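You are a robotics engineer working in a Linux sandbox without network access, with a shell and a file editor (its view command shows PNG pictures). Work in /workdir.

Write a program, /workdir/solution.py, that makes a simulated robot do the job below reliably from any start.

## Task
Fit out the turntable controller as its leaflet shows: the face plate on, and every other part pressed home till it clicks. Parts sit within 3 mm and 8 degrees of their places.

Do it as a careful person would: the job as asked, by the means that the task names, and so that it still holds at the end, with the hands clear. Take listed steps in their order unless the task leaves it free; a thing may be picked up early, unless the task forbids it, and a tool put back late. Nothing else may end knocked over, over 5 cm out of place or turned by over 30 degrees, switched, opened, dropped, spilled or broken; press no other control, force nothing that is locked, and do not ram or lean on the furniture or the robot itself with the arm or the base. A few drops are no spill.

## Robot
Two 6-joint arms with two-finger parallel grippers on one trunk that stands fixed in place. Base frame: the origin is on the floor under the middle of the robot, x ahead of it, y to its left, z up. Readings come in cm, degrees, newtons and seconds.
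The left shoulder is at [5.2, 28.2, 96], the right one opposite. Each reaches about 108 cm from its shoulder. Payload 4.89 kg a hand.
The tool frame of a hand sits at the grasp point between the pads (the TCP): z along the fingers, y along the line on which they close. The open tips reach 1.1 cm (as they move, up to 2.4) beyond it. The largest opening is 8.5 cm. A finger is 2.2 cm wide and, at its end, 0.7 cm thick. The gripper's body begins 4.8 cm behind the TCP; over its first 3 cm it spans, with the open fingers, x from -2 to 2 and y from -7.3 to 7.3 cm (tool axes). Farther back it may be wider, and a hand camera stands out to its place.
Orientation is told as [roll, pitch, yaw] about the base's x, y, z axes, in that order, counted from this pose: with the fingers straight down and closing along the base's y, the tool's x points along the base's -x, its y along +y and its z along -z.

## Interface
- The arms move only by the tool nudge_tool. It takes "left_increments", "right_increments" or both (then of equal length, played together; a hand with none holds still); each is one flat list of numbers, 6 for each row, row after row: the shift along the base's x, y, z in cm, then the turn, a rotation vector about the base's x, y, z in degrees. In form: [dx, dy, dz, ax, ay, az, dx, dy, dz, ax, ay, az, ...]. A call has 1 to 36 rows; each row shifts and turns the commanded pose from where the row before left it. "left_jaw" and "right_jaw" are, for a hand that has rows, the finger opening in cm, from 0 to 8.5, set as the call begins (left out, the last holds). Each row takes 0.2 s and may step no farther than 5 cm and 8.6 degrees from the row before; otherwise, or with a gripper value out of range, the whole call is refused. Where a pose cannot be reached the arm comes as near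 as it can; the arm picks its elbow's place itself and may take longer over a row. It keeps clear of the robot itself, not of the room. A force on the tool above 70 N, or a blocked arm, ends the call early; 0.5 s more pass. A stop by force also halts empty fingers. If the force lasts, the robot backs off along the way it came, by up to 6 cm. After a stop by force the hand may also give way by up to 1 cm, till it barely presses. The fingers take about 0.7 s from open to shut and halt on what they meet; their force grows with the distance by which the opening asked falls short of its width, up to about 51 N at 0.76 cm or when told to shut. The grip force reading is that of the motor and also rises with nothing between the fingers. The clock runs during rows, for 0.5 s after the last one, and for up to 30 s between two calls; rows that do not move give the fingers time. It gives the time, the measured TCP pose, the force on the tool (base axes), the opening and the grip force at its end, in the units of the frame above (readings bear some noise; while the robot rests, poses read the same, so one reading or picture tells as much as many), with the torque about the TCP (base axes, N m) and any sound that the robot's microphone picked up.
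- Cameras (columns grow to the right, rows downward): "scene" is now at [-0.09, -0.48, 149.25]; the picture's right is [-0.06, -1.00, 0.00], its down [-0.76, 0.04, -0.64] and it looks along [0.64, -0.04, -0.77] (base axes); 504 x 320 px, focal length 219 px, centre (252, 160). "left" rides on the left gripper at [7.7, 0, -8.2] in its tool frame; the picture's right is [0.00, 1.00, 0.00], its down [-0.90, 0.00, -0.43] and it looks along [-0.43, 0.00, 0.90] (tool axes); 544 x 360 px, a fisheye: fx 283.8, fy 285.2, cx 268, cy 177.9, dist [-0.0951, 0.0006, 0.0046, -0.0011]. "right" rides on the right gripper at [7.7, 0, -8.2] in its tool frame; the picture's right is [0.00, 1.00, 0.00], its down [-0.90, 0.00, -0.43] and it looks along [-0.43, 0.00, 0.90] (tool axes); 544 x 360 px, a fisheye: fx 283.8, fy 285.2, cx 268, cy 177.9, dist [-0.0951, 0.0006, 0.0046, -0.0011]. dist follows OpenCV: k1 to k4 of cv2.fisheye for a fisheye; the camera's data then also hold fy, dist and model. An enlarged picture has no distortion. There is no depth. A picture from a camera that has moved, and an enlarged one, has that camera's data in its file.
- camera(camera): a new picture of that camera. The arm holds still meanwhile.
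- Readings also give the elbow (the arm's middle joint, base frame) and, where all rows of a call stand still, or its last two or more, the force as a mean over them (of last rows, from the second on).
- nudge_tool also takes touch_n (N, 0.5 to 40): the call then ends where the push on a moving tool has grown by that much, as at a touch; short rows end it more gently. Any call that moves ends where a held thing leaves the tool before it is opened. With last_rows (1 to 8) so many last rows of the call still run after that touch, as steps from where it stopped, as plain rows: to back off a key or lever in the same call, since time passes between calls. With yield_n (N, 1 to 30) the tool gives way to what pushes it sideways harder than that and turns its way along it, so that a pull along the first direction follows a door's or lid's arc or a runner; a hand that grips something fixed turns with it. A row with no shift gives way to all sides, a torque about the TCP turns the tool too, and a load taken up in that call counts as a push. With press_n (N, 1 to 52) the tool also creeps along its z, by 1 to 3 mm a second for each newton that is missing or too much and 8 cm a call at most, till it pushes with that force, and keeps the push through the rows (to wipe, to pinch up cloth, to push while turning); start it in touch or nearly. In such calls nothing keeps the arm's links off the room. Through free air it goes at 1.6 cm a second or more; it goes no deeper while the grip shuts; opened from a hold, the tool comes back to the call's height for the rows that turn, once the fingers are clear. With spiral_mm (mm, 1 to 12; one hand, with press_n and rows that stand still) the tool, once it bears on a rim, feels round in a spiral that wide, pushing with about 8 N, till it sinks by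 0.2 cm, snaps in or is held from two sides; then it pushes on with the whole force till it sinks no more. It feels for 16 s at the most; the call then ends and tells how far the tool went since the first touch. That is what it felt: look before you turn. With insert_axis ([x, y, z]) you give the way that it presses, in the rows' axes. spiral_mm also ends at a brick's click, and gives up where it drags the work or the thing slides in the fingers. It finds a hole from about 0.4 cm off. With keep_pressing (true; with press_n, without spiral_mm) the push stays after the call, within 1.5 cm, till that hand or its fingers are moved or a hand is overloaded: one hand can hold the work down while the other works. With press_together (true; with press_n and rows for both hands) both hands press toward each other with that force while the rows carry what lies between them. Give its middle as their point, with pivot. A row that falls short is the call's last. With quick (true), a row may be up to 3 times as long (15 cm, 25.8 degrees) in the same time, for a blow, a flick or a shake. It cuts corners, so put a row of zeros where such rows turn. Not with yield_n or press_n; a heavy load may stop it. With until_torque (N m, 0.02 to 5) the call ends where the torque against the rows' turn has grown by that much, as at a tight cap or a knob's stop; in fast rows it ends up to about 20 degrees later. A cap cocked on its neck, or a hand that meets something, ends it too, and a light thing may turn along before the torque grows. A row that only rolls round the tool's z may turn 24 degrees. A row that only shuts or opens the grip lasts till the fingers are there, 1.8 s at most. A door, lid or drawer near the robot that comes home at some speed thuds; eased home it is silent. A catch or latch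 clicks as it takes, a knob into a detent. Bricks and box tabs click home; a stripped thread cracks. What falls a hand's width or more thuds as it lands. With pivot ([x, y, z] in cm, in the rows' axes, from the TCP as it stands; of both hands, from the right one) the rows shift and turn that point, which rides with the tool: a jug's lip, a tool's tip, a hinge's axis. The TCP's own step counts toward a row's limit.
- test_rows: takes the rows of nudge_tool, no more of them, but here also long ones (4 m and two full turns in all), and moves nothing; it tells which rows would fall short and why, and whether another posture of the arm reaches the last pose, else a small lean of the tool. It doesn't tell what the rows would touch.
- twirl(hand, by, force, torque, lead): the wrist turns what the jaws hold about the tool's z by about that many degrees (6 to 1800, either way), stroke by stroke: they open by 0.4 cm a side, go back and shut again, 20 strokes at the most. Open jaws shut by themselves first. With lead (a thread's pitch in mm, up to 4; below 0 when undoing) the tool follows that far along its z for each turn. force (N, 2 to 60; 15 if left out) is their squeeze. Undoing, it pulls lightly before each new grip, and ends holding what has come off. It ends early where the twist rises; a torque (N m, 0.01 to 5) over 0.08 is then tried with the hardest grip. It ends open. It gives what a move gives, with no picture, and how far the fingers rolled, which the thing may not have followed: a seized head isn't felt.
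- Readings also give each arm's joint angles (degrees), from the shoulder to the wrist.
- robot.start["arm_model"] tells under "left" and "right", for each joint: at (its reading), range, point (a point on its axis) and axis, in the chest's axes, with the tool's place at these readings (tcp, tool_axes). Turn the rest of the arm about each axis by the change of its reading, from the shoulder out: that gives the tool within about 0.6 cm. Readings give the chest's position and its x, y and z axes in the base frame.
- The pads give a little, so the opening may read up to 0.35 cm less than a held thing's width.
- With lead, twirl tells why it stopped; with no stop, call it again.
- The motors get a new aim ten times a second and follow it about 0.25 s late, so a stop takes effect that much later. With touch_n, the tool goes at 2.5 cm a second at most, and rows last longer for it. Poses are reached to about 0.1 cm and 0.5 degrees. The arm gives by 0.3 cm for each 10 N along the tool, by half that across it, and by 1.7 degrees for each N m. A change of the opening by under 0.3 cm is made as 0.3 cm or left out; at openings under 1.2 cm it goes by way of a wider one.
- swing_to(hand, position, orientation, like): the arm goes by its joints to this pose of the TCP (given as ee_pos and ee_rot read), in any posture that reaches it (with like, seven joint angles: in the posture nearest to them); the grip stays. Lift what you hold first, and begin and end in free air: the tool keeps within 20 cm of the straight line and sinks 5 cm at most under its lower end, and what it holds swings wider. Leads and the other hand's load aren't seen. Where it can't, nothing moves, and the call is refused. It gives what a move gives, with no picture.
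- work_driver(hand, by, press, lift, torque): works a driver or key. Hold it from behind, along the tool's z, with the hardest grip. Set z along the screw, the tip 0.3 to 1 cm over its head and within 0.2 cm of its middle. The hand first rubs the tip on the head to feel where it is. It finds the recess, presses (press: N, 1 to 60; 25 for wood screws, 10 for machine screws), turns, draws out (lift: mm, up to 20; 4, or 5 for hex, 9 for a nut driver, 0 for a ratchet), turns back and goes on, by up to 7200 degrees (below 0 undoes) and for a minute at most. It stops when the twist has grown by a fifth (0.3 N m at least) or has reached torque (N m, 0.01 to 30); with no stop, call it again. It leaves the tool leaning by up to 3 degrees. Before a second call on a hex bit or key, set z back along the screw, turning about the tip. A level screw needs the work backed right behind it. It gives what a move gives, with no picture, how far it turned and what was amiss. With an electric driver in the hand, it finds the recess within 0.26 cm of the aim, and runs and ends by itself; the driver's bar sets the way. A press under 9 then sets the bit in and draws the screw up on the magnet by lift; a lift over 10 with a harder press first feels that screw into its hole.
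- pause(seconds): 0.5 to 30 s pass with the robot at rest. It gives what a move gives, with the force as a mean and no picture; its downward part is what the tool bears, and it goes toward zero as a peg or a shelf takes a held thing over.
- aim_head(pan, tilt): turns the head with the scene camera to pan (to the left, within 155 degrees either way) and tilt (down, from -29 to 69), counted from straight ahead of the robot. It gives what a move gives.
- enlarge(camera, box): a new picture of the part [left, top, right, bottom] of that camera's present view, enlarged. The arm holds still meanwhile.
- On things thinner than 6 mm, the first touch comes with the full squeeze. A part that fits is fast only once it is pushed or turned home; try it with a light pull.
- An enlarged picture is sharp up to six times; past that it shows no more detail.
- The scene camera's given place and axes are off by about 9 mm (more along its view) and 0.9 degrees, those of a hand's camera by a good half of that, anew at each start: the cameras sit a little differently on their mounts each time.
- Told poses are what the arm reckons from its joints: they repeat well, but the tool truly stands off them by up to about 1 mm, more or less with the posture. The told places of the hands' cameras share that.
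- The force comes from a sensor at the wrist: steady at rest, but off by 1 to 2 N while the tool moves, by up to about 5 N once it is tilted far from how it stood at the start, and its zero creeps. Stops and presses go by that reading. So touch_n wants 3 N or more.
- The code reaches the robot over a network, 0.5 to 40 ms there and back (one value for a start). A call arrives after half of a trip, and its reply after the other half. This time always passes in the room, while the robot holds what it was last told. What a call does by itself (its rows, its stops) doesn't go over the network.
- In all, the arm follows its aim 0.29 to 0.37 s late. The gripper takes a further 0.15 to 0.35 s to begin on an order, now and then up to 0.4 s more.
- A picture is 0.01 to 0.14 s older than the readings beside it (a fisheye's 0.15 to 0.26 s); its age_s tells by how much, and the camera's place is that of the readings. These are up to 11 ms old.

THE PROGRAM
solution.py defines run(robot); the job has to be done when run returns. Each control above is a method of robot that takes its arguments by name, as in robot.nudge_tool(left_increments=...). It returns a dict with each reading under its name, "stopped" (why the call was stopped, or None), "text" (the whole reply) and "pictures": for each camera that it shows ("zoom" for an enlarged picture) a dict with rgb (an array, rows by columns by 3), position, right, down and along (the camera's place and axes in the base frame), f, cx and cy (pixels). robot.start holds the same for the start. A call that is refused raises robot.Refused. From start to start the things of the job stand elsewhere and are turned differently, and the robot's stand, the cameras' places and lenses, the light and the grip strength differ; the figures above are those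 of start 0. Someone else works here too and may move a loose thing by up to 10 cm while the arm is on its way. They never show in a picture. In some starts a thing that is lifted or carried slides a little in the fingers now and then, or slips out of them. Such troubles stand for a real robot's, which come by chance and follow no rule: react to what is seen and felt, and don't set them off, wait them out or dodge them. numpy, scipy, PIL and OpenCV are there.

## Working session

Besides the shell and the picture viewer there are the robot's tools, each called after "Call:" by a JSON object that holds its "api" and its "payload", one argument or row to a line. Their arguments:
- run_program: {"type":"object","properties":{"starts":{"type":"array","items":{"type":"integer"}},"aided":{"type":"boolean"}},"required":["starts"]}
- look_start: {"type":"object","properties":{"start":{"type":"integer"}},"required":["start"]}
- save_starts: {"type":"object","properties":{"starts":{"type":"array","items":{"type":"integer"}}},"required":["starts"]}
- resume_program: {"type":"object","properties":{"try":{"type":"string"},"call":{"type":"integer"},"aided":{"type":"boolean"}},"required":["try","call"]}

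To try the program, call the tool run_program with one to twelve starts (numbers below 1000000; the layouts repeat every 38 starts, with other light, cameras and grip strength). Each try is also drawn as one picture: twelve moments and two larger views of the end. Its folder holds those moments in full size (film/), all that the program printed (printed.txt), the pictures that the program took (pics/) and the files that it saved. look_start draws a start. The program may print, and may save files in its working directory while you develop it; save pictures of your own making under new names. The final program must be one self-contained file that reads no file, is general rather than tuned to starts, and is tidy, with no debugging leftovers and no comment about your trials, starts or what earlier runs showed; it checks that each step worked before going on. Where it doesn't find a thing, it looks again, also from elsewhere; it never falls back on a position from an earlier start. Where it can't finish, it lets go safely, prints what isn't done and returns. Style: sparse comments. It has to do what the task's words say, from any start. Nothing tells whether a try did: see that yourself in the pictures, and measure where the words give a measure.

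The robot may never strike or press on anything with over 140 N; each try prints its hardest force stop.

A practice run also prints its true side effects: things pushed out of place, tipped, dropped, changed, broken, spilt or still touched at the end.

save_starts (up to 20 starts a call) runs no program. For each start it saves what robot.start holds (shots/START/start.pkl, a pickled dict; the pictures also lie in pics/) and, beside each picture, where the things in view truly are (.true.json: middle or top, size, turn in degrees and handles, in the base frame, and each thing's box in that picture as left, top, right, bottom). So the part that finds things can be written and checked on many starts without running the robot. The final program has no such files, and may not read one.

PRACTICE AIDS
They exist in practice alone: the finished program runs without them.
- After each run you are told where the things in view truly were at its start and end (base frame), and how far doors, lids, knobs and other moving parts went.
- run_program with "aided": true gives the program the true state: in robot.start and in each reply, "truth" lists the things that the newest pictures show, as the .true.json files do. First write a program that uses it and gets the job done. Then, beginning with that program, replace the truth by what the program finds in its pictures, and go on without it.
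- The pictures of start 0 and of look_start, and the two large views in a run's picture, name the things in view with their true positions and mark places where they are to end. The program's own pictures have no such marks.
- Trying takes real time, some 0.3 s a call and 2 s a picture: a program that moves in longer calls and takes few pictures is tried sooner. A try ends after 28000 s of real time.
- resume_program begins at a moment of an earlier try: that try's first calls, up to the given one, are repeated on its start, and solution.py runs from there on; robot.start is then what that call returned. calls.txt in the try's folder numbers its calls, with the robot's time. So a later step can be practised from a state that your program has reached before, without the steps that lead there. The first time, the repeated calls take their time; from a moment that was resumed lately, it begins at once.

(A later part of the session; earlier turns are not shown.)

```bash
cd /workdir && cat src/k_bench.py
```

```text
# ---------------------------------------------------------------- the bench

BENCH_HEIGHT = 75.0
HEADROOM, CARRYING_HEADROOM, MARGIN = 8.0, 1.0, 1.2
DETOURS = [(lift, 0) for lift in (0, 1, 2, 3, 4.5, 6, 9)]
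DETOURS += [(5, 8), (16, 0), (12, 14), (10, -10), (22, 8), (22, 22), (20, -14)]


class GiveUp(Exception):
    pass


class Part:
    """A part: at first a coloured patch, after a close look a kind with a pose."""

    def __init__(self, colour, point, name=None, T=None):
        self.colour, self.point, self.name, self.T = colour, point, name, T

    @property
    def kind(self):
        return KINDS[self.name]

    def put(self, T):
        self.T, self.point = T, carry(T, self.kind.middle)

    def boxes(self):
        if self.name:
            return part_boxes(self.kind, self.T)
        if self.colour == "white" and self.T is not None:
            return box(0.8 * Z, (21, 4.6, 1.6), self.T)
        return box(self.point, (3.4, 3.4, 3.6))


class Bench:
    """Where things are, and how the hands get about and look at them."""

    def __init__(self, robot):
        self.robot = robot
        self.hands = [Hand(robot, "right"), Hand(robot, "left")]
        self.hand = None
        self.board = self.chassis = self.leaflet = None
        self.assembly = CHASSIS
        self.fitted, self.loose, self.cloth = [], [], np.zeros((0, 15))
        self.rays = {}
        self.stations, self.record = [], {}

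    @property
    def level(self):
        return self.board[2, 3]

    def ground(self):
        return np.vstack([between((-150, -60, -30), (150, 150, -BOARD_SIZE[2]), self.board),
                          box((0, 0, -5), (*BOARD_SIZE[:2], 10), self.board)])

    def standing(self):
        """What stands on the table and has to be kept clear of; beyond the board's ends nothing is known."""
        boxes = [between((side * 51, y, 0), (side * 120, 70, top), self.board)
                 for side in (-1, 1) for y, top in ((-20, 9), (12, 27))]
        boxes.append(between((-51, 17, 0), (51, 60, 27), self.board) if self.leaflet is None
                     else leaflet_boxes(self.leaflet))
        if self.chassis is not None:
            boxes += [chassis_boxes(self.chassis)] + [moved(part.boxes(), self.chassis) for part in self.fitted]
        return np.vstack(boxes)

    def clutter(self, but=None):
        return np.vstack([self.cloth] + [part.boxes() for part in self.loose if part is not but])

    def airspace(self, low=False):
        """What a travelling hand has to stay out of."""
        top = CARRYING_HEADROOM if low else HEADROOM
        return np.vstack([self.standing(), self.clutter(), between((-150, -60, -30), (150, 150, top), self.board)])

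    def on_chassis(self, point, margin=0.0):
        return (np.abs(carry(inverse(self.chassis), point)[:2]) < np.add((10.5, 7.2), margin)).all()

    def screens(self):
        """The solids that can hide a loose part."""
        solids = [] if self.leaflet is None else as_solids(leaflet_boxes(self.leaflet))
        return solids + ([] if self.chassis is None else self.assembly.placed(self.chassis))

    # -- getting about

    def routes(self, hand, start, goal):
        """Clear ways between two poses in free air, the shortest first. A load is carried low and slowly."""
        room, opening, step = (self.airspace(True), None, 1.6) if hand.load else (self.airspace(), OPEN, 4)

        def gap(T):
            return clearance(hand.boxes(T, opening), room)[0] if Posture(hand.side, T).ok else -9

        need = min(MARGIN, max(gap(start), -0.5), gap(goal)) - 0.3
        top = max(start[2, 3], goal[2, 3])
        ways = [[pose(T[:3, :3], (*(T[:2, 3] + inward * unit(hand.base[:2] - T[:2, 3])), top + lift))
                 for T in (start, goal)] for lift, inward in DETOURS]
        for way in [[]] + ways:
            stops = [start] + way + [goal]
            poses = [T for a, b in zip(stops, stops[1:]) for T in glide(hand.side, a, b, step)]
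            if need > -1 and all(gap(T) >= need for T in poses):
                yield poses

    def over(self, hand, T, opening=None):
        """Pose T, raised till the hand is free to travel."""
        lifts = np.outer(np.arange(0, 14, 0.2), Z)
        gaps = clearance(hand.boxes(T, opening), self.airspace(bool(hand.load)), lifts, MARGIN)
        return shifted(T, lifts[gaps.argmax()])

    def travel(self, hand, goal, jaw=None):
        """Brings a hand to a pose in free air; tells whether it got there."""
        lift = self.over(hand, hand.T)[2, 3] - hand.T[2, 3]
        if lift > 0.3 and not hand.rise(lift * Z):
            return False
        routes = zip(range(4), self.routes(hand, hand.T, goal))
        poses = next((poses for _, poses in routes if hand.can(poses)), None)
        if poses is None or not hand.send(rows_along(hand.T, poses) + [STILL] * 3, jaw):
            return False
        return np.linalg.norm(hand.T[:3, 3] - goal[:3, 3]) < 1 and np.linalg.norm(turn_between(hand.T, goal)) < 4

    def rest_pose(self, hand):
        for yaw in np.array([15, 45, 75]) * np.sign(hand.base[1]):
            T = pose(upright(yaw), hand.base + turn(Z, yaw) @ (40, 0, 18))
            if self.board is None or (np.abs(carry(inverse(self.board), T[:3, 3])[:2]) > (43, 30)).any():
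                break
        return T

    def park(self, hand):
        goal = self.rest_pose(hand)
        if not hand.parked and np.linalg.norm(goal - hand.T) > 1 and not self.travel(hand, goal):
            self.withdraw(hand)
        hand.parked = True

    def withdraw(self, hand):
        """Straight up and back to the rest pose, with no need of a map."""
        goal = self.rest_pose(hand)
        hand.rise(np.clip(goal[2, 3] - hand.T[2, 3], 0, 8) * Z)
        hand.rise((goal - hand.T)[:3, 3] * (0.2, 0.2, 1))
        if hand.T[2, 3] > goal[2, 3] - 10:
            hand.send(rows_along(hand.T, glide(hand.side, hand.T, goal)))

    def use(self, hand):
        """Makes this the working hand, with the other one out of its way."""
        for other in self.hands:
            if other is not hand:
                self.park(other)
        self.hand = hand
        if not hand.calibrated and self.chassis is not None:
            hand.calibrated = True
            self.calibrate(hand)

    # -- looking

    def viewpoints(self, hand, point, radius, distance):
        for yaw in range(0, 360, 30):
            for lean in (35, 22, 8, -8, -24):
                R = upright(yaw, lean)
                for off in (20, 5, -10) if radius < distance / 4 else (9,):
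                    ray = R @ CAMERA[:3, :3] @ turn(X, off) @ Z
                    T = pose(R, point - distance * ray - R @ CAMERA[:3, 3])
                    arm = Posture(hand.side, T)
                    if arm.ok and angle(ray, -Z) < 52:
                        yield T, ray, arm.wrist

    def look(self, point, radius, distance, dislike, hands=None):
        """A view of a point from the reachable pose that dislike(pose, ray) rates lowest, or None."""
        choices = []
        for hand in hands or self.hands:
            now = Posture(hand.side, hand.T).wrist
            extra = 0 if hand is self.hand else 25 + 0.1 * np.linalg.norm(point - hand.base)
            choices += [(dislike(T, ray) + 0.1 * np.linalg.norm(wrist - now) + extra, hand, T, ray)
                        for T, ray, wrist in self.viewpoints(hand, point, radius, distance)]
        room, screens, refused = self.airspace(), self.screens(), {hand: [] for hand in self.hands}
        corners = point + 0.25 * radius * np.array([Z, X, -X, Y, -Y]) * (1, 1, 0)
        for _, hand, T, ray in sorted(choices, key=lambda choice: choice[0]):
            wrist = carry(T, -HAND * Z)
            if len(refused[hand]) > 5 or any(np.linalg.norm(wrist - other) < 7 for other in refused[hand]):
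                continue
            if clearance(hand.boxes(T, OPEN), room)[0] < 0.8:
                continue
            if radius < 10 and hidden(corners, point - distance * ray, screens).mean() > 0.3:
                continue
            self.use(hand)
            if self.travel(hand, T, None if hand.load else OPEN):
                view = hand.photo(point, radius)
                if radius > 10:
                    view.cast = hand.cast = colour_cast(view, self.board)
                return view
            refused[hand].append(wrist)
        return None

    def overview(self, x, y, hands=None):
        """A wide view of a place on the board, from a direction unlike the earlier ones."""
        rays = self.rays.setdefault((x, y), [])
        view = self.look(carry(self.board, (x, y, 0)), 20, 42, fresh(rays, 14, 25), hands)
        if view:
            rays.append(view.T[:3, 2])
        return view

    def find_board(self):
        best = board_in_scene(self.robot.start["pictures"]["scene"], BENCH_HEIGHT)
        for hand in self.hands:
            self.withdraw(hand)
        for pan in (None, 0, -35, 35, -70, 70):
            if best[0] < (4 if pan is None else 25):
                break
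            if pan is not None:
                self.robot.aim_head(pan=pan, tilt=52)
            picture = self.robot.camera(camera="scene")["pictures"]["scene"]
            best = min(best, board_in_scene(picture, BENCH_HEIGHT), key=lambda fit: fit[0])
        if best[0] > 35:
            raise GiveUp("the work board was not found")
        self.board = facing_away(best[1])

    def find_chassis(self, hands=None):
        for x, y in ((0, 0), (0, 0), (-14, 0), (14, 0), (0, 8), (0, -8)):
            view = self.overview(x, y, hands)
            found = view and find_chassis(self.assembly, [view], self.board)
            if found is not None:
                self.chassis = pose(turn(Z, heading(found)), found[:3, 3])
                return
        raise GiveUp("the chassis was not found")

    def calibrate(self, hand):
        """Finds how the hand's camera sits on its mount, by looking at the chassis from several sides."""
        for _ in range(3):
            middle, poses, views = carry(self.chassis, PCB * Z), [], []

            def dislike(T, ray):
                spin = min([np.linalg.norm(turn_between(T, U)) for U in poses] + [70])
                spread = min([angle(ray, middle - view.eye) for view in views] + [50])
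                return max(angle(ray, -Z), 42 if views else 15) - 0.3 * spin - spread

            for _ in range(5):
                view = self.look(middle, 11, 27, dislike, [hand])
                if view:
                    poses.append(hand.T)
                    views.append(view)
            correction, chassis, misfit = calibration(self.assembly, views, self.chassis)
            if misfit < 0.04:
                hand.correction, self.chassis = correction, pose(turn(Z, heading(chassis)), chassis[:3, 3])
                self.board[2, 3] = chassis[2, 3]
                return
            self.find_chassis([hand])

    def survey(self, wide=False):
        """Maps the board, the leaflet and the cloth, and notes every patch that may be a loose part."""
        end = 29 if wide else 22
        views = [self.overview(x, y) for x, y in ((-end, -4), (-end, 14), (0, 14), (0, -4), (end, -4), (end, 14))]
        views = [view for view in views if view]
        self.board = find_board(views, self.board)
        leaflet = find_leaflet(views, self.board)
        self.leaflet = self.leaflet if leaflet is None else leaflet
        for view in views:
            view.blockers += self.screens()
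        self.cloth = cloth_boxes(views, self.board)
        known, self.loose = [part for part in self.loose if part.name], []
        for colour, point, T in sightings(views, self.board, end + 21):
            same = [p for p in known if p.colour == colour and np.linalg.norm(p.point - point) < 1.2]
            self.loose.append(same[0] if same else Part(colour, point, T=T))
            known = [p for p in known if p not in same[:1]]

    def review(self, cover=()):
        """Views of the chassis from the same three stations each time; brings its pose up to date.

        cover: solids on the chassis that may hide some of it.
        """
        shape = copy.copy(self.assembly)
        shape.solids = shape.solids + list(cover)
        for _ in range(3):
            middle, views, rays = carry(self.chassis, RIM * Z), {}, []
            for n, (hand, T) in enumerate(self.stations):
                self.use(hand)
                if self.travel(hand, T, OPEN):
                    views[n] = hand.photo(middle, 12)
            while len(self.stations) < 3 and len(rays) < 4:
                view = self.look(middle, 12, 27, fresh(rays, 24, 48), [hand for hand, _ in self.stations[:1]])
                rays.append(unit(middle - view.eye) if view else Z)
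                if view:
                    views[len(self.stations)] = view
                    self.stations.append((view.hand, view.hand.T))
            T, _ = firm_match(shape, self.chassis, list(views.values()), 0.3, CHASSIS_GIVE, 0.5)
            fits = [match(shape, T, [view], (0.12, 0.07, 0.04, 0.03), (0.2, 0.5)) for view in views.values()]
            if len(fits) > 1 and np.mean([support for _, support in fits]) > 0.47:
                self.chassis = pose(turn(Z, heading(T)), T[:3, 3])
                for view, (seen, _) in zip(views.values(), fits):
                    view.T, view.chassis = self.chassis @ inverse(seen) @ view.T, self.chassis
                    view.blockers += self.assembly.placed(self.chassis)
                return views
            self.find_chassis()
            self.stations, self.record = [], {}
        raise GiveUp("the chassis cannot be seen well")

    def search_chassis(self, name, views, guesses):
        """Finds a part that has fallen on the chassis, by what has changed there since the last record."""
        for n in views.keys() & self.record.keys():
            views[n].news = changes(self.record[n], views[n])
        views = [view for view in views.values() if view.news is not None]
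        point = fallen_at(KINDS[name].colour, views, self.chassis)
        if point is None:
            return False
        part = Part(KINDS[name].colour, point)
        self.loose.insert(0, part)
        if name != "face plate" and point[2] < self.level + PCB:
            return self.inspect(part)
        views += self.close_ups(point, KINDS[name].radius)
        levels = self.level + PCB * (name != "face plate"), self.level + 5.2
        readings = read_part([name], views, point, levels, guesses)
        if name == "face plate":
            readings = [r for r in read_plate(views, readings[0][2] if readings else guesses[0]) if r[0] > 0.55]
        if not readings:
            self.loose.pop(0)
            return False
        part.name = name
        part.put(readings[0][2])
        return True

    def close_ups(self, point, size):
        rays = []
        for _ in range(3):
            view = self.look(point, size + 2.5, 22 if size < 5 else 28, fresh(rays, 15, 45))
            if view:
                rays.append(unit(point - view.eye))
                view.news = np.zeros(view.rgb.shape[:2], np.uint8)
                view.blockers += self.screens()
                yield view

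    def inspect(self, part):
        """Looks closely at a part till its kind and pose are plain. If it isn't there, it is struck off."""
        names = [name for name in KINDS if KINDS[name].colour == part.colour]
        plate = part.colour == "white"
        views, rays, readings, sure = [], [], [], False
        while len(rays) < 4 and not sure:
            view = self.look(part.point, *((12.5, 28) if plate else (4.5, 22)), fresh(rays, 15, 45))
            if view is None:
                break
            rays.append(unit(part.point - view.eye))
            if not plate:
                outline = outline_near(view, part.colour, part.point, 2.0)
                if outline is None and len(rays) > len(views) + 1:
                    break
                if outline is None:
                    continue
                if not views:
                    part.point = view.on_level(cv2.convexHull(outline)[:, 0].mean(0), part.point[2])
            views.append(view)
            if len(views) > 1:
                levels = (self.level - BOARD_SIZE[2], self.level)
                readings = read_plate(views, part.T) if plate else read_part(names, views, part.point, levels)
                score, ahead = (0.62, 0.04) if plate else (0.25, 0.1)
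                sure = bool(readings) and readings[0][0] > score and lead(readings) > ahead
        if readings and readings[0][0] > (0.5 if plate else -0.08):
            part.name = readings[0][1]
            part.put(readings[0][2])
            self.loose = [p for p in self.loose if p is part or p.colour != part.colour
                          or np.linalg.norm(p.point - part.point) > 0.8 * part.kind.radius]
            return True
        self.loose.remove(part)
        return False

    def inspect_round(self, part):
        """Looks closely at the unread patches beside a part; tells whether there were any."""
        near = [p for p in self.loose if p.name is None and clearance(p.boxes(), part.boxes())[0] < 2.5]
        for patch in near:
            if patch in self.loose:
                self.inspect(patch)
        return bool(near)


def fresh(rays, slant, spread):
    """Rates a first view by how steep it is, later ones by how far they are from the earlier rays."""
    def dislike(_, ray):
        if not rays:
            return 1.5 * max(angle(ray, -Z), slant)
        return -1.5 * min(spread, *(angle(ray, other) for other in rays)) + max(angle(ray, -Z) - spread, 0) / 2
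    return dislike


def lead(readings):
    """By how much the best reading beats the best one that tells another story."""
    score, name, T = readings[0]
    rivals = [s for s, other, U in readings[1:]
              if other != name or name == "face plate" or apart(KINDS[name], T[:3, :3], U[:3, :3]) > 20]
    return score - max(rivals, default=-1)
```

```bash
cd /workdir && cat simplan.py x_log.py x_job.py x_off.py build.py rp.py lg.py; cat e036.txt | head -20
```

```text
# offline planner check on the true layouts of logged survey runs
from lg import *
import time
class Fake:
    class Refused(Exception): pass
    def __init__(s): s.start=pickle.load(open('shots/0/start.pkl','rb'))
    def test_rows(s,**k): return {'text':'ok'}
def fake_bench(r):
    b=Bench(Fake()); e=r.notes('map')[0]; b.board,b.chassis,b.leaflet,b.cloth=e[4:8]
    b.loose=[Part(p['colour'],p['point'],p['name'],p['T']) for p in r.notes('parts')[0][4]]
    for h in b.hands: h.T=b.rest_pose(h); h.calibrated=h.parked=True
    b.use=lambda h:setattr(b,'hand',h); return b
if __name__=='__main__':
  for d in sys.argv[1:]:
    r=Run(d); b=fake_bench(r); print('==',d)
    for name,seat,depth in seats():
        p=next((p for p in b.loose if p.name==name),None)
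        if p is None: continue
        for k in range(4):
            t0=time.time(); m=Planner(b,p,b.chassis@seat,[]).best()
            if m is None: print(name,'NO PLAN',time.time()-t0); break
            tk,pt=p.T@m.grasp,m.goal@m.grasp; tip=carry(m.grasp,(0,0,tip_reach(m.width)))
            print(f"{name:12} {m.hand.side:5} tilt {angle(p.T[:3,2],Z):.0f}->{angle(m.goal[:3,2],Z):.0f} {'seat' if m.seated else 'down'} w {m.width} gape {m.gape-m.width:.1f} lean {angle(tk[:3,2],-Z)*np.sign(tk[2,0]):.0f}/{angle(pt[:3,2],-Z)*np.sign(pt[2,0]):.0f} tip",tip.round(2),carry(inverse(b.board),m.goal[:3,3])[:2].round(),f'{time.time()-t0:.1f}s')
            p.put(m.goal)
            if m.seated: b.loose.remove(p); p.put(seat); b.fitted.append(p); break
import pickle,time,traceback
LOG=[]; NPIC=[0]; SEEN={}
class Spy:
    def __init__(s,r): s._r=r; s.start=r.start; s.Refused=r.Refused; s.n=0; s.t=0; s.last=r.start; s.truth=[]
    def __getattr__(s,k):
        f=getattr(s._r,k)
        def call(**a):
            r=f(**a); s.n+=1; s.t=r.get('t',s.t); s.last=r; s.truth=r.get('truth',s.truth) or s.truth
            for t in r.get('truth',[]): SEEN[(t['name'],round(t['centre'][0]/1.5),round(t['centre'][1]/1.5))]=t
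            if k=='nudge_tool':
                h='left' if 'left_increments' in a else 'right'
                extra=[l for l in r['text'].split('\n') if not l.startswith(('left_','right_','chest','head','t:','left joints','right joints'))]+[q for q in r if 'sound' in q]
                LOG.append(('move',s.n,s.t,h,len(a[h+'_increments'])//6,{q:v for q,v in a.items() if 'incr' not in q},r[h+'_ee_pos'],r[h+'_ee_rot'],r[h+'_wrist_force'],r[h+'_opening'],r['stopped'],extra))
            if k=='enlarge': LOG.append(('note',s.n,s.t,'truth',[t for t in r.get('truth',[]) if 'cloth' not in t['name']]))
            if k=='test_rows' and 'short' in r['text']: LOG.append(('note',s.n,s.t,'short',r['text'][:200]))
            return r
        return call
SPY=[None]
def note(*a): LOG.append(('note',SPY[0].n,SPY[0].t,*a))
def pack(v): return dict(n=v.n,T=v.T.copy(),told=v.told,f=v.f,centre=v.centre,cast=v.cast,blockers=list(v.blockers))
_vi=View.__init__
def _init(s,*a,**k): _vi(s,*a,**k); s.n=SPY[0].n
View.__init__=_init
def plain(x):
    if isinstance(x,View): return pack(x)
    if isinstance(x,(list,tuple)): return [plain(y) for y in x]
    if isinstance(x,Kind): return next(n for n in KINDS if KINDS[n] is x)
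    if isinstance(x,Shape): return next((n for n in KINDS if KINDS[n].shape is x),'assembly')
    if isinstance(x,Part): return dict(name=x.name,colour=x.colour,point=x.point,T=x.T)
    if isinstance(x,Hand): return x.side
    if isinstance(x,Step): return x.name
    if isinstance(x,np.ndarray): return x.copy()
    if isinstance(x,(int,float,str,bool,type(None),np.floating,np.bool_)): return x
    return str(type(x))
def watch(owner,name):
    f=owner[name] if isinstance(owner,dict) else getattr(owner,name)
    def g(*a,**k):
        before=plain(a); n=SPY[0].n; t0=time.process_time()
        try: r=f(*a,**k)
        except BaseException as e: LOG.append(('call',SPY[0].n,SPY[0].t,name,before,repr(e),n,0)); raise
        LOG.append(('call',SPY[0].n,SPY[0].t,name,before,plain(r),n,time.process_time()-t0)); return r
    owner.__setitem__(name,g) if isinstance(owner,dict) else setattr(owner,name,g)
for _n in('read_part','read_plate','calibration','find_leaflet','find_chassis','sightings','board_in_scene'): watch(globals(),_n)
watch(Bench,'inspect')
def logged(f):
    def run(robot):
        SPY[0]=Spy(robot)
        try: f(SPY[0])
        except Exception: traceback.print_exc()
        finally: pickle.dump((LOG,list(SEEN.values())),open('log.pkl','wb')); print('calls',SPY[0].n,'t',SPY[0].t,'cpu',round(time.process_time()))
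    return run
watch(globals(),'firm_match'); watch(globals(),'overlap'); watch(globals(),'fallen_at')
for _n in('confirm','pick','check_load','set_down','insert','line_up','push','recover','fits_at'): watch(Fitter,_n)
def state(b): return dict(board=b.board,chassis=b.chassis,leaflet=b.leaflet,cloth=b.cloth,loose=plain(b.loose),fitted=plain(b.fitted),hands=[h.T for h in b.hands],hand=b.hand.side)
_best=Planner.best
def best(s):
    t0=time.process_time(); st=state(s.bench); m=_best(s)
    note('plan',s.part.name,s.part.T,m and dict(hand=m.hand.side,grasp=m.grasp,width=m.width,gape=m.gape,goal=m.goal,seated=m.seated,rough=m.rough),time.process_time()-t0,st,s.seat,s.history.shifts,list(s.history.grips),list(s.history.spots)); return m
Planner.best=best
_sv=Bench.survey
def survey(b,**k): _sv(b,**k); note('map',b.board,b.chassis,b.leaflet,b.cloth,plain(b.loose))
Bench.survey=survey
_rv=Bench.review
def review(b,*a):
    v=_rv(b,*a); note('review',{n:dict(pack(w),chassis=w.chassis) for n,w in v.items()},state(b)); return v
Bench.review=review
_sc=Bench.search_chassis
def search_chassis(b,name,views,guesses):
    rec={n:dict(pack(w),chassis=w.chassis) for n,w in b.record.items()}; now={n:dict(pack(w),chassis=w.chassis) for n,w in views.items()}; n0=SPY[0].n
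    r=_sc(b,name,views,guesses); note('search',name,rec,now,state(b),r,n0,[t for t in SPY[0].truth]); return r
Bench.search_chassis=search_chassis
_ck=Fitter.check
def check(f,part,step,clicked,pushed):
    got=[]; _m=globals()['match']
    def m(*a,**k):
        r=_m(*a,**k)
        if a[0] is step.kind.shape and len(got)<3: got.append((np.round(step.misplaced(inverse(f.bench.chassis)@r[0]),2),round(r[1],2)))
        return r
    globals()['match']=m
    try: r=_ck(f,part,step,clicked,pushed)
    finally: globals()['match']=_m
    note('check',step.name,clicked,pushed,r,max(got,key=lambda g:g[1])); return r
Fitter.check=check
_cl=Fitter.check_load
def check_load(f,hand,view,slack):
    T0=hand.load.T.copy(); got=[]; _m=globals()['match']
    def m(*a,**k): r=_m(*a,**k); got.append(r[1]); return r
    globals()['match']=m
    try: r=_cl(f,hand,view,slack)
    finally: globals()['match']=_m
    note('load',hand.load.name,T0,hand.load.T.copy(),hand.T.copy(),got[0],max(got),pack(view),slack); return r
Fitter.check_load=check_load
_rise=Hand.rise
def rise(h,by):
    n=SPY[0].n; T=h.T; r=_rise(h,by)
    if SPY[0].n>n+1: note('rise',h.side,np.round(by,1),np.round(h.T[:3,3]-T[:3,3],1),np.round(turn_between(T,h.T)),r); print('rise needed help at call',n,np.round(by,1),np.round(h.T[:3,3]-T[:3,3],1))
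    return r
Hand.rise=rise
run=logged(run)
# test harness: a wrong aim of up to 0.4 cm at the first insertion of each step
_lu=Fitter.line_up; _rng2=np.random.default_rng()
def line_up(f,hand,step):
    g=_lu(f,hand,step)
    if g is not None and not getattr(step,'off',0):
        step.off=1; d=_rng2.uniform(.15,.45)*(turn(Z,_rng2.uniform(0,360))@X); note('OFF',step.name,d)
        hand.slide(shifted(hand.T,d),rest=2); g=shifted(g,d)
    return g
Fitter.line_up=line_up
import glob,sys
src='\n'.join(open(f).read().rstrip('\n')+'\n' for f in sorted(glob.glob('/workdir/src/?_*.py')))
open('/workdir/core.py','w').write(src)
if len(sys.argv)>1:
    extra=''.join('\n\n'+open(f).read() for f in sys.argv[1:] if f!='final')
    open('/workdir/solution.py','w').write(src+extra)
# replay logged plans offline: rp.py RUN n
from simplan import *
def bench_of(st):
    b=Bench(Fake()); b.board,b.chassis,b.leaflet,b.cloth=(st[k] for k in('board','chassis','leaflet','cloth'))
    mk=lambda p:Part(p['colour'],p['point'],p['name'],p['T'])
    b.loose=[mk(p) for p in st['loose']]; b.fitted=[mk(p) for p in st['fitted']]
    for h,T in zip(b.hands,st['hands']): h.T=T; h.calibrated=True
    b.hand=next(h for h in b.hands if h.side==st['hand']); b.use=lambda h:setattr(b,'hand',h); return b
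def replay(e):
    b=bench_of(e[8]); p=next(p for p in b.loose if p.name==e[4] and np.allclose(p.T,e[5])); h=History(); h.shifts=e[10]; h.grips=e[11]
    return b,p,Planner(b,p,e[9],h)
def show(p,m):
    if m is None: return 'None'
    tk=p.T@m.grasp
    return f"{m.hand.side} lean {angle(tk[:3,2],-Z):.0f} w {m.width:.2f} gape {m.gape:.2f} {'seat' if m.seated else 'pluck' if m.rough else 'board %.0f'%angle(m.goal[:3,2],Z)} tip {carry(m.grasp,(0,0,tip_reach(m.width))).round(2)} y {m.grasp[:3,1].round(2)} z {m.grasp[:3,2].round(2)} goal {m.goal[:3,3].round(1)}"
if __name__=='__main__':
    for a in sys.argv[1:]:
        d,n=a.split(':'); e=next(e for e in Run(d).notes('plan') if e[1]>=int(n)); b,p,pl=replay(e); t0=time.time(); m=pl.best(); print(a,e[4],show(p,m),'%.1fs'%(time.time()-t0))
        t0=time.time()
        for c,m in pl.pluck()[:4]: print('   ',round(c),show(p,m),pl.feasible(m))
        print(time.time()-t0)
from dev import *
import glob,os,sys
NM={'fuse carrier':'fuse carrier','timer module':'timer','fluted knob':'knob','red lamp lens':'lens','orange relay':'relay','short terminal plug':'short plug','long terminal plug':'long plug','round capacitor':'capacitor','face plate':'face plate'}
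class Run:
    def __init__(s,d):
        s.d=d if os.path.exists(d) else sorted(glob.glob(f'runs/*_start{d}'))[-1]; s.log,s.truth=pickle.load(open(s.d+'/log.pkl','rb'))
        fs=sorted((f for f in glob.glob(s.d+'/pics/*.png') if not os.path.basename(f).startswith('000')),key=lambda f:int(os.path.basename(f).split('_')[0]))
        ns=[int(l.split()[0]) for l in open(s.d+'/calls.txt') if l.split()[3] in('camera','enlarge')]
        if len(ns)!=len(fs): print('pics',len(fs),'calls',len(ns))
        s.pics=dict(zip(ns,fs))
    def view(s,p):
        v=View(loadpic(s.pics[p['n']]),np.eye(4),p['blockers'],p['cast']); v.T=p['T']; v.n=p['n']; return v
    def calls(s,name): return [e for e in s.log if e[0]=='call' and e[3]==name]
    def notes(s,name): return [e for e in s.log if e[0]=='note' and e[3]==name]
    def near(s,p): return min((t for t in s.truth if t['name'] in NM),key=lambda t:np.linalg.norm(np.array(t['centre'])-p))
    def G(s,n): return next((pose(turn(Z,t['yaw']),(*t['centre'][:2],t['foot_top_z'][0])) for t in s.truth if t['name']==n),None)
    def im(s,n): return cv2.imread(s.pics[n])
def survey_report(r,full=False):
    print('==',r.d)
    for e in r.calls('calibration'): print(' calib n',e[1],'t',e[2],to6(e[5][0]).round(2),'misfit %.3f'%e[5][2])
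    for e in r.notes('map')[:1]:
        for n,T in zip(('blue work board','controller chassis','controller leaflet'),e[4:7]):
            if r.G(n) is not None: print(' ',n[-7:],T is not None and to6(inverse(r.G(n))@T)[[0,1,2,5]].round(2),end='')
        print(' cloth',len(e[7]))
    last=None; got=[]
    for e in r.log:
        if e[0]=='move' and e[10]: print('  stop',e[1],e[3],e[10],e[6])
        if e[0]=='call' and e[3] in('read_part','read_plate'): last=e
        if e[0]=='call' and e[3]=='inspect':
            p=e[4][1]; t=r.near(p['point']); dist=np.linalg.norm(p['point']-t['centre']); R=last and last[5]
            if e[5] and R:
                sc,n,T=R[0]; k=KINDS[n]; off=carry(T,k.middle)-t['centre']; got.append(t); nv=len(last[4][1 if last[3]=='read_part' else 0])
                bad=n!=NM[t['name']] or np.abs(off).max()>.25 or abs(angle(T[:3,2],Z)-t['tilt'])>4 or lead(R)<.1 and n!='face plate' or sc<.25
                if full or bad or nv>2: print(f"  n{e[1]} {t['name'][:12]:12} {n:12} views {nv} sc {sc:.2f} lead {lead(R):.2f} tilt {angle(T[:3,2],Z):.0f}/{t['tilt']}",off.round(2),'BAD' if bad else '')
            else: print(f"  n{e[6]}-{e[1]} dropped {p['colour']}",p['point'].round(1),t['name'],'%.1f'%dist,R and '%.2f'%R[0][0])
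            last=None
    for t in r.truth:
        if t['name'] in NM and not any(np.linalg.norm(np.subtract(t['centre'],g['centre']))<1 for g in got): print('  MISSED',t)
if __name__=='__main__':
    for d in sys.argv[1:]: survey_report(Run(d))
20011 80.2 0.3 -46  76.9 -2.9 79.0 -46  78.4 8.8 79.8 134  88.2 -1.4 78.9 133  85.1 1.9 78.9 134  75.4 5.9 78.9 134  79.0 2.1 78.9 133  84.0 -3.1 79.3 134  81.7 5.3 79.6 -101  72.6 1.6 80.7 106  76.6 -2.6 80.7 68  81.2 -7.4 80.6 140
20022 46.3 -40.7 -88  41.7 -40.9 79.0 -88  50.7 -33.2 79.8 92  51.0 -42.8 78.9 -88  51.2 -47.4 79.0 -87  46.5 -33.3 78.9 93  46.7 -38.5 78.9 92  46.9 -45.7 79.2 92  50.8 -38.0 79.7 -114  41.7 -40.5 80.7 22  41.5 -34.7 80.7 -14  42.0 -47.1 80.6 -57
20033 67.8 -3.2 -46  64.6 -6.4 79.0 -45  65.9 5.4 79.8 133  75.8 -4.8 78.9 134  72.7 -1.6 78.9 135  62.9 2.4 78.9 134  66.6 -1.3 78.9 -46  71.6 -6.5 79.2 135  69.3 1.9 79.6 -111  64.3 -6.1 80.7 -43  60.2 -2.0 80.7 17  68.9 -10.8 80.6 -80
20044 75.1 -4.9 -46  71.7 -8.1 79.0 -46  73.2 3.6 79.8 133  83.1 -6.7 78.9 -47  79.9 -3.4 78.9 134  70.2 0.7 78.9 133  73.8 -3.1 78.9 134  78.8 -8.3 79.2 -47  76.6 0.1 79.6 -72  67.5 -3.6 80.7 57  71.5 -7.8 80.7 -29  76.0 -12.6 80.6 75
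20066 65.1 0.0 -45  61.8 -3.2 79.0 -45  63.0 8.5 79.8 -45  73.1 -1.5 79.0 -45  69.9 1.8 78.9 -45  60.1 5.6 79.0 -45  63.8 1.9 78.9 136  68.9 -3.2 79.3 134  66.5 5.1 79.7 150  61.5 -2.9 80.7 88  57.4 1.2 80.7 -56  66.2 -7.6 80.6 20
20077 78.9 -2.1 -142  76.0 1.6 79.0 -142  87.5 -1.1 79.8 -143  80.0 -7.0 78.9 -143  76.3 -9.9 78.9 -144  84.9 2.2 78.9 39  80.8 -1.0 78.9 38  75.2 -5.4 79.2 -142  83.7 -4.1 79.7 -69  76.3 1.8 80.7 103  80.9 5.4 80.7 -44  71.1 -2.3 80.6 -55
20088 79.3 0.0 -45  76.0 -3.3 79.0 -45  77.3 8.6 79.8 -45  87.3 -1.5 78.9 134  84.1 1.8 79.0 135  74.3 5.6 78.9 134  78.0 1.9 78.9 135  83.0 -3.2 79.3 136  80.7 5.1 79.7 -135  71.6 1.2 80.7 122  75.7 -2.9 80.7 -6  80.4 -7.6 80.6 -118
20099 72.5 1.2 -45  69.3 -2.0 79.0 -45  70.5 9.7 79.8 135  77.3 2.9 78.9 -43  80.5 -0.3 78.9 135  67.5 6.7 78.9 -45  71.2 3.1 78.9 -45  76.3 -2.0 79.2 136  73.9 6.3 79.7 -87  69.0 -1.8 80.7 73  64.9 2.3 80.7 75  73.6 -6.4 80.6 -123
20110 79.9 -8.7 49  83.3 -11.7 79.0 49  71.5 -11.2 79.8 -131  77.9 -4.1 78.9 49  80.9 -0.6 78.9 -131  74.7 -14.0 78.9 -131  78.1 -10.1 78.9 49  82.9 -4.7 79.2 49  74.7 -7.7 79.7 128  83.1 -12.1 80.7 126  79.2 -16.4 80.7 95  87.4 -7.1 80.6 99
20121 76.1 3.7 139  79.1 7.1 79.0 139  78.7 -4.7 79.8 140  71.4 1.7 78.9 -41  68.0 4.7 78.9 139  81.4 -1.4 78.9 -41  77.5 1.9 78.9 -41  72.1 6.7 79.3 139  75.1 -1.5 79.7 -43  79.4 6.9 80.7 -48  83.8 3.1 80.7 34  74.4 11.2 80.6 137
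20132 74.0 -1.6 138  77.1 1.8 79.0 138  76.3 -10.0 79.8 138  69.2 -3.5 79.0 137  65.9 -0.5 78.9 137  79.2 -6.9 78.9 138  75.4 -3.4 78.9 138  70.0 1.5 79.2 139  72.8 -6.8 79.7 152  77.4 1.5 80.7 -107  81.7 -2.4 80.7 -144  72.5 6.0 80.6 105
```

```bash
cd /workdir && awk '$1>=556 && $1<=590' runs/036_start20055/calls.txt | cut -c1-260; cat z3.py; ls runs/036_start20055
```

```text
556 826.4 s enlarge
557 826.4 s test_rows
558 829.6 s nudge_tool
559 829.6 s enlarge
560 830.4 s test_rows
561 830.4 s test_rows
562 835.8 s nudge_tool
563 835.9 s enlarge
564 837.9 s nudge_tool
565 838.9 s nudge_tool
566 841.1 s nudge_tool
567 843.3 s nudge_tool
568 845.5 s nudge_tool
569 847.8 s nudge_tool
570 849.0 s nudge_tool
571 850.2 s nudge_tool
572 850.2 s test_rows
573 852.2 s nudge_tool
574 852.2 s enlarge
575 852.4 s test_rows
576 858.2 s nudge_tool
577 858.2 s enlarge
578 858.3 s test_rows
579 864.1 s nudge_tool
580 864.1 s enlarge
581 868.0 s test_rows
582 869.7 s nudge_tool
583 869.7 s enlarge
584 869.7 s test_rows
585 871.4 s nudge_tool
586 871.4 s enlarge
587 875.3 s test_rows
588 876.9 s nudge_tool
589 876.9 s enlarge
590 877.0 s test_rows
# z3.py RUN t0 t1 [cols]: montage of a run's own pictures between two robot times
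import sys,glob,os,cv2,mont
d,t0,t1=sys.argv[1],float(sys.argv[2]),float(sys.argv[3]); cols=int(sys.argv[4]) if len(sys.argv)>4 else 8
fs=sorted((f for f in glob.glob(d+'/pics/*.png') if not os.path.basename(f).startswith('000')),key=lambda f:int(os.path.basename(f).split('_')[0]))
L=[l.split() for l in open(d+'/calls.txt')]; L=[l for l in L if l[3] in('camera','enlarge')]
S=[(f,l) for f,l in zip(fs,L) if t0<=float(l[1])<=t1]; w=1600//cols
mont.mont([cv2.imread(f) for f,_ in S],cols,(w,w),labels=[f'{l[0]} t{float(l[1]):.0f}' for _,l in S]); print(len(fs),len(L),len(S))
calls.txt
film
film.png
pics
printed.txt
solution.py
```

```bash
cd /workdir && python3 build.py x_log.py x_job.py && tail -5 solution.py && cat tr.py
```

```text
    n=SPY[0].n; T=h.T; r=_rise(h,by)
    if SPY[0].n>n+1: note('rise',h.side,np.round(by,1),np.round(h.T[:3,3]-T[:3,3],1),np.round(turn_between(T,h.T)),r); print('rise needed help at call',n,np.round(by,1),np.round(h.T[:3,3]-T[:3,3],1))
    return r
Hand.rise=rise
run=logged(run)
from lg import *
def trace(r,a=0,b=10**9,moves=True):
    for e in r.log:
        if not a<=e[1]<=b: continue
        if e[0]=='move':
            if moves or (e[10] and 'touch_n' not in e[5]) or any('heard' in l for l in e[11]):
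                ex=[l[:60] if l.startswith('heard') else l.split('): ')[-1][:34] for l in e[11]]
                print(f"{e[1]} {e[2]:.0f} {e[3][0]}{e[4]}",' '.join(f'{k.split("_")[-1] if "jaw" in k else k}={round(v,2) if isinstance(v,float) else v}' for k,v in e[5].items() if k!='insert_axis'),np.array(e[6]).round(2),np.array(e[7]).round(0),'F',np.array(e[8]).round(0),'w',e[9],*ex)
        elif e[0]=='note':
            if e[3]=='plan':
                m=e[6]; T=e[5]
                print(f"{e[1]} PLAN {e[4]} at",T[:3,3].round(1),'tilt %.0f'%angle(T[:3,2],Z),m and (m['hand'],'lean %.0f/%.0f'%(angle((T@m['grasp'])[:3,2],-Z),angle((m['goal']@m['grasp'])[:3,2],-Z)),'w %.1f'%m['width'],'gape %.1f'%m['gape'],'seat' if m['seated'] else 'PLUCK' if m.get('rough') else 'board %.0f'%angle(m['goal'][:3,2],Z),m['goal'][:3,3].round(1)),'cpu %.1f'%e[7])
            elif e[3]=='map': print(e[1],'MAP',len(e[8]),[(p['colour'][:3],*p['point'][:2].round(0).astype(int).tolist()) for p in e[8][:0]])
            elif e[3] in('review','truth','load','short'): pass
            elif e[3]=='search': print(e[1],'SEARCH',e[4],e[8])
            else: print(e[1],'NOTE',*[x.round(2) if isinstance(x,np.ndarray) else x for x in e[3:]])
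        elif e[3]=='firm_match':
            if moves: print(f"{e[1]}   match {e[4][0]}",(to6(pose(e[5][0][:3,:3]@e[4][1][:3,:3].T,e[5][0][:3,3]-e[4][1][:3,3]))).round(2),'%.2f'%e[5][1])
        elif e[3] in('read_part','read_plate'):
            R=e[5]
            if moves and R: print(f"{e[1]}   read {R[0][1]} sc {R[0][0]:.2f} lead {lead(R):.2f} tilt {angle(R[0][2][:3,2],Z):.0f}",carry(R[0][2],KINDS[R[0][1]].middle).round(2))
        elif e[3]=='inspect': (moves or e[5]) and print(e[6],e[1],'inspect',e[4][1]['colour'],e[4][1]['point'].round(1),e[5])
        elif e[3] in('check_chassis','check_load','overlap','sightings','find_leaflet','board_in_scene','find_chassis'):
            if moves and e[3]=='overlap': print(e[1],'  overlap %.2f'%e[5])
        elif e[3]=='calibration': print(e[1],'calib',to6(e[5][0]).round(2),'%.3f'%e[5][2])
        elif moves or e[5] is False or e[3] in('recover','push') or (e[5] is None and e[3]!='set_down') or isinstance(e[5],str): print(e[6],e[1],e[3],e[5] if not isinstance(e[5],(np.ndarray,list,dict)) else '')
if __name__=='__main__':
    r=Run(sys.argv[1])
    if len(sys.argv)>2: trace(r,int(sys.argv[2]),int(sys.argv[3]))
    else: trace(r,moves=False)
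```

Call:
{"api": "run_program", "payload": {
  "starts": [20055,20093,20131],
  "aided": true
}}

```text
start 20055: the program ran to its end; ended at 1230 s after 876 calls; force stops 0; side effects: none; picture: runs/037_start20055/film.png
truly, at the start (base frame, cm): controller chassis middle [84.5, -6.7, 78.0], turned 55.0 degrees; face plate middle [54.9, 0.1, 75.6], turned -16.0 degrees; orange relay middle [73.2, 16.4, 76.0], turned -15.0 degrees; fuse carrier middle [74.1, -27.1, 75.2], turned -54.0 degrees; fuse carrier middle [85.7, -33.4, 75.5], turned -21.0 degrees; short terminal plug middle [62.6, 12.7, 75.5], turned -141.0 degrees; long terminal plug middle [81.0, 9.0, 75.5], turned 0.0 degrees; timer module middle [93.8, -26.0, 75.6], turned -6.0 degrees; round capacitor middle [69.9, 2.8, 76.1], turned -5.0 degrees; fluted knob middle [88.7, -23.1, 75.7], turned 163.0 degrees; blue work board middle [77.8, -8.5, 74.4], turned -45.0 degrees; purple cloth middle [77.1, 29.3, 75.6], its own corners [[69.6, 39.0, 74.1], [81.7, 33.5, 74.1], [77.2, 19.2, 74.1], [74.1, 19.8, 74.1]], 26% lying open
truly, at the end (base frame, cm): controller chassis middle [84.6, -6.7, 78.0], turned 55.0 degrees; face plate middle [88.3, -9.4, 79.0], turned 55.0 degrees; orange relay middle [76.6, -10.1, 79.8], turned 54.0 degrees; fuse carrier middle [82.1, -2.2, 78.9], turned 54.0 degrees; fuse carrier middle [84.8, 1.5, 78.9], turned 55.0 degrees; short terminal plug middle [80.0, -12.5, 78.9], turned -125.0 degrees; long terminal plug middle [83.0, -8.3, 78.9], turned 55.0 degrees; timer module middle [87.1, -2.4, 79.2], turned -125.0 degrees; round capacitor middle [79.3, -6.2, 79.7], turned -106.0 degrees; fluted knob middle [84.8, -14.4, 80.7], turned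 175.0 degrees; fluted knob middle [113.0, -13.0, 74.8], turned -47.0 degrees; red lamp lens middle [94.5, -15.2, 75.7], turned 62.0 degrees
The short plug slipped out of the fingers; looking for it.
The knob was not gripped; looking for it again.
Stopped: GiveUp('the knob could not be fitted')
Not fitted: knob, lens
calls 876 t 1229.6 cpu 60

start 20093: the program ran to its end; ended at 1117 s after 757 calls; force stops 0; side effects: none; picture: runs/037_start20093/film.png
truly, at the start (base frame, cm): controller chassis middle [84.5, -6.7, 78.0], turned 55.0 degrees; face plate middle [54.9, 0.1, 75.6], turned -16.0 degrees; orange relay middle [73.2, 16.4, 76.0], turned -15.0 degrees; fuse carrier middle [74.1, -27.1, 75.2], turned -54.0 degrees; fuse carrier middle [85.7, -33.4, 75.5], turned -21.0 degrees; short terminal plug middle [62.6, 12.7, 75.5], turned -141.0 degrees; long terminal plug middle [81.0, 9.0, 75.5], turned 0.0 degrees; timer module middle [93.8, -26.0, 75.6], turned -6.0 degrees; round capacitor middle [69.9, 2.8, 76.1], turned -5.0 degrees; fluted knob middle [88.7, -23.1, 75.7], turned 163.0 degrees; fluted knob middle [105.6, -13.8, 75.3], turned 4.0 degrees; purple cloth middle [77.1, 29.3, 75.6], its own corners [[69.6, 39.0, 74.1], [81.7, 33.5, 74.1], [77.2, 19.2, 74.1], [74.1, 19.8, 74.1]], 26% lying open; blue work board middle [77.8, -8.5, 74.4], turned -45.0 degrees
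truly, at the end (base frame, cm): controller chassis middle [84.6, -6.7, 78.0], turned 55.0 degrees; face plate middle [88.3, -9.3, 79.0], turned 55.0 degrees; orange relay middle [76.6, -10.2, 79.9], turned 55.0 degrees; fuse carrier middle [82.1, -2.3, 78.9], turned 54.0 degrees; fuse carrier middle [84.8, 1.5, 78.9], turned 54.0 degrees; short terminal plug middle [80.0, -12.5, 78.9], turned -126.0 degrees; long terminal plug middle [83.0, -8.3, 78.9], turned 55.0 degrees; timer module middle [87.1, -2.4, 79.2], turned 54.0 degrees; round capacitor middle [79.3, -6.2, 79.7], turned -116.0 degrees; fluted knob middle [88.1, -9.7, 80.7], turned 173.0 degrees; fluted knob middle [84.8, -14.4, 80.7], turned 40.0 degrees; red lamp lens middle [91.9, -4.3, 80.6], turned 157.0 degrees
The fuse carrier was not gripped; looking for it again.
The long plug slipped out of the fingers; looking for it.
All parts are fitted.
calls 757 t 1117.3 cpu 49

start 20131: the program ran to its end; ended at 1113 s after 742 calls; force stops 0; side effects: none; picture: runs/037_start20131/film.png
truly, at the start (base frame, cm): controller chassis middle [84.5, -6.7, 78.0], turned 55.0 degrees; face plate middle [54.9, 0.1, 75.6], turned -16.0 degrees; orange relay middle [73.2, 16.4, 76.0], turned -15.0 degrees; fuse carrier middle [74.1, -27.1, 75.2], turned -54.0 degrees; fuse carrier middle [85.7, -33.4, 75.5], turned -21.0 degrees; short terminal plug middle [62.6, 12.7, 75.5], turned -141.0 degrees; long terminal plug middle [81.0, 9.0, 75.5], turned 0.0 degrees; timer module middle [93.8, -26.0, 75.6], turned -6.0 degrees; round capacitor middle [69.9, 2.8, 76.1], turned -5.0 degrees; fluted knob middle [88.7, -23.1, 75.7], turned 163.0 degrees; fluted knob middle [105.6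, -13.8, 75.3], turned 4.0 degrees; blue work board middle [77.8, -8.5, 74.4], turned -45.0 degrees; purple cloth middle [77.1, 29.3, 75.6], its own corners [[69.6, 39.0, 74.1], [81.7, 33.5, 74.1], [77.2, 19.2, 74.1], [74.1, 19.8, 74.1]], 26% lying open
truly, at the end (base frame, cm): controller chassis middle [84.6, -6.7, 78.0], turned 55.0 degrees; face plate middle [88.3, -9.4, 79.0], turned 55.0 degrees; orange relay middle [76.6, -10.1, 79.8], turned 54.0 degrees; fuse carrier middle [82.1, -2.3, 78.9], turned 54.0 degrees; fuse carrier middle [84.7, 1.5, 78.9], turned 54.0 degrees; short terminal plug middle [80.0, -12.6, 78.9], turned -124.0 degrees; long terminal plug middle [83.0, -8.3, 78.9], turned 55.0 degrees; timer module middle [87.1, -2.4, 79.2], turned 54.0 degrees; round capacitor middle [79.3, -6.2, 79.7], turned -106.0 degrees; fluted knob middle [88.1, -9.7, 80.7], turned 169.0 degrees; fluted knob middle [84.7, -14.4, 80.7], turned 38.0 degrees; red lamp lens middle [91.9, -4.3, 80.6], turned 130.0 degrees
The fuse carrier was not gripped; looking for it again.
All parts are fitted.
calls 742 t 1113.1 cpu 45
```

```bash
cd /workdir && python3 tr.py runs/037_start20055 | grep -n -i -E "knob|pick|recover" | head -50
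```

```text
31:345 352 recover None
50:577 PLAN knob at [105.4 -14.1  74.5] tilt 32 ('right', 'lean 35/60', 'w 2.2', 'gape 3.9', 'board 0', array([ 79.3, -25.5,  74.9])) cpu 0.2
51:577 587 pick False
53:587 612 recover None
55:622 PLAN knob at [ 88.7 -23.1  74.9] tilt 1 ('right', 'lean 1/0', 'w 2.2', 'gape 3.9', 'seat', array([ 84.8, -14.4,  79.9])) cpu 1.4
58:656 NOTE check knob True False True (array([0.03, 0.02, 2.12]), 0.77)
62:759 SEARCH knob False
```

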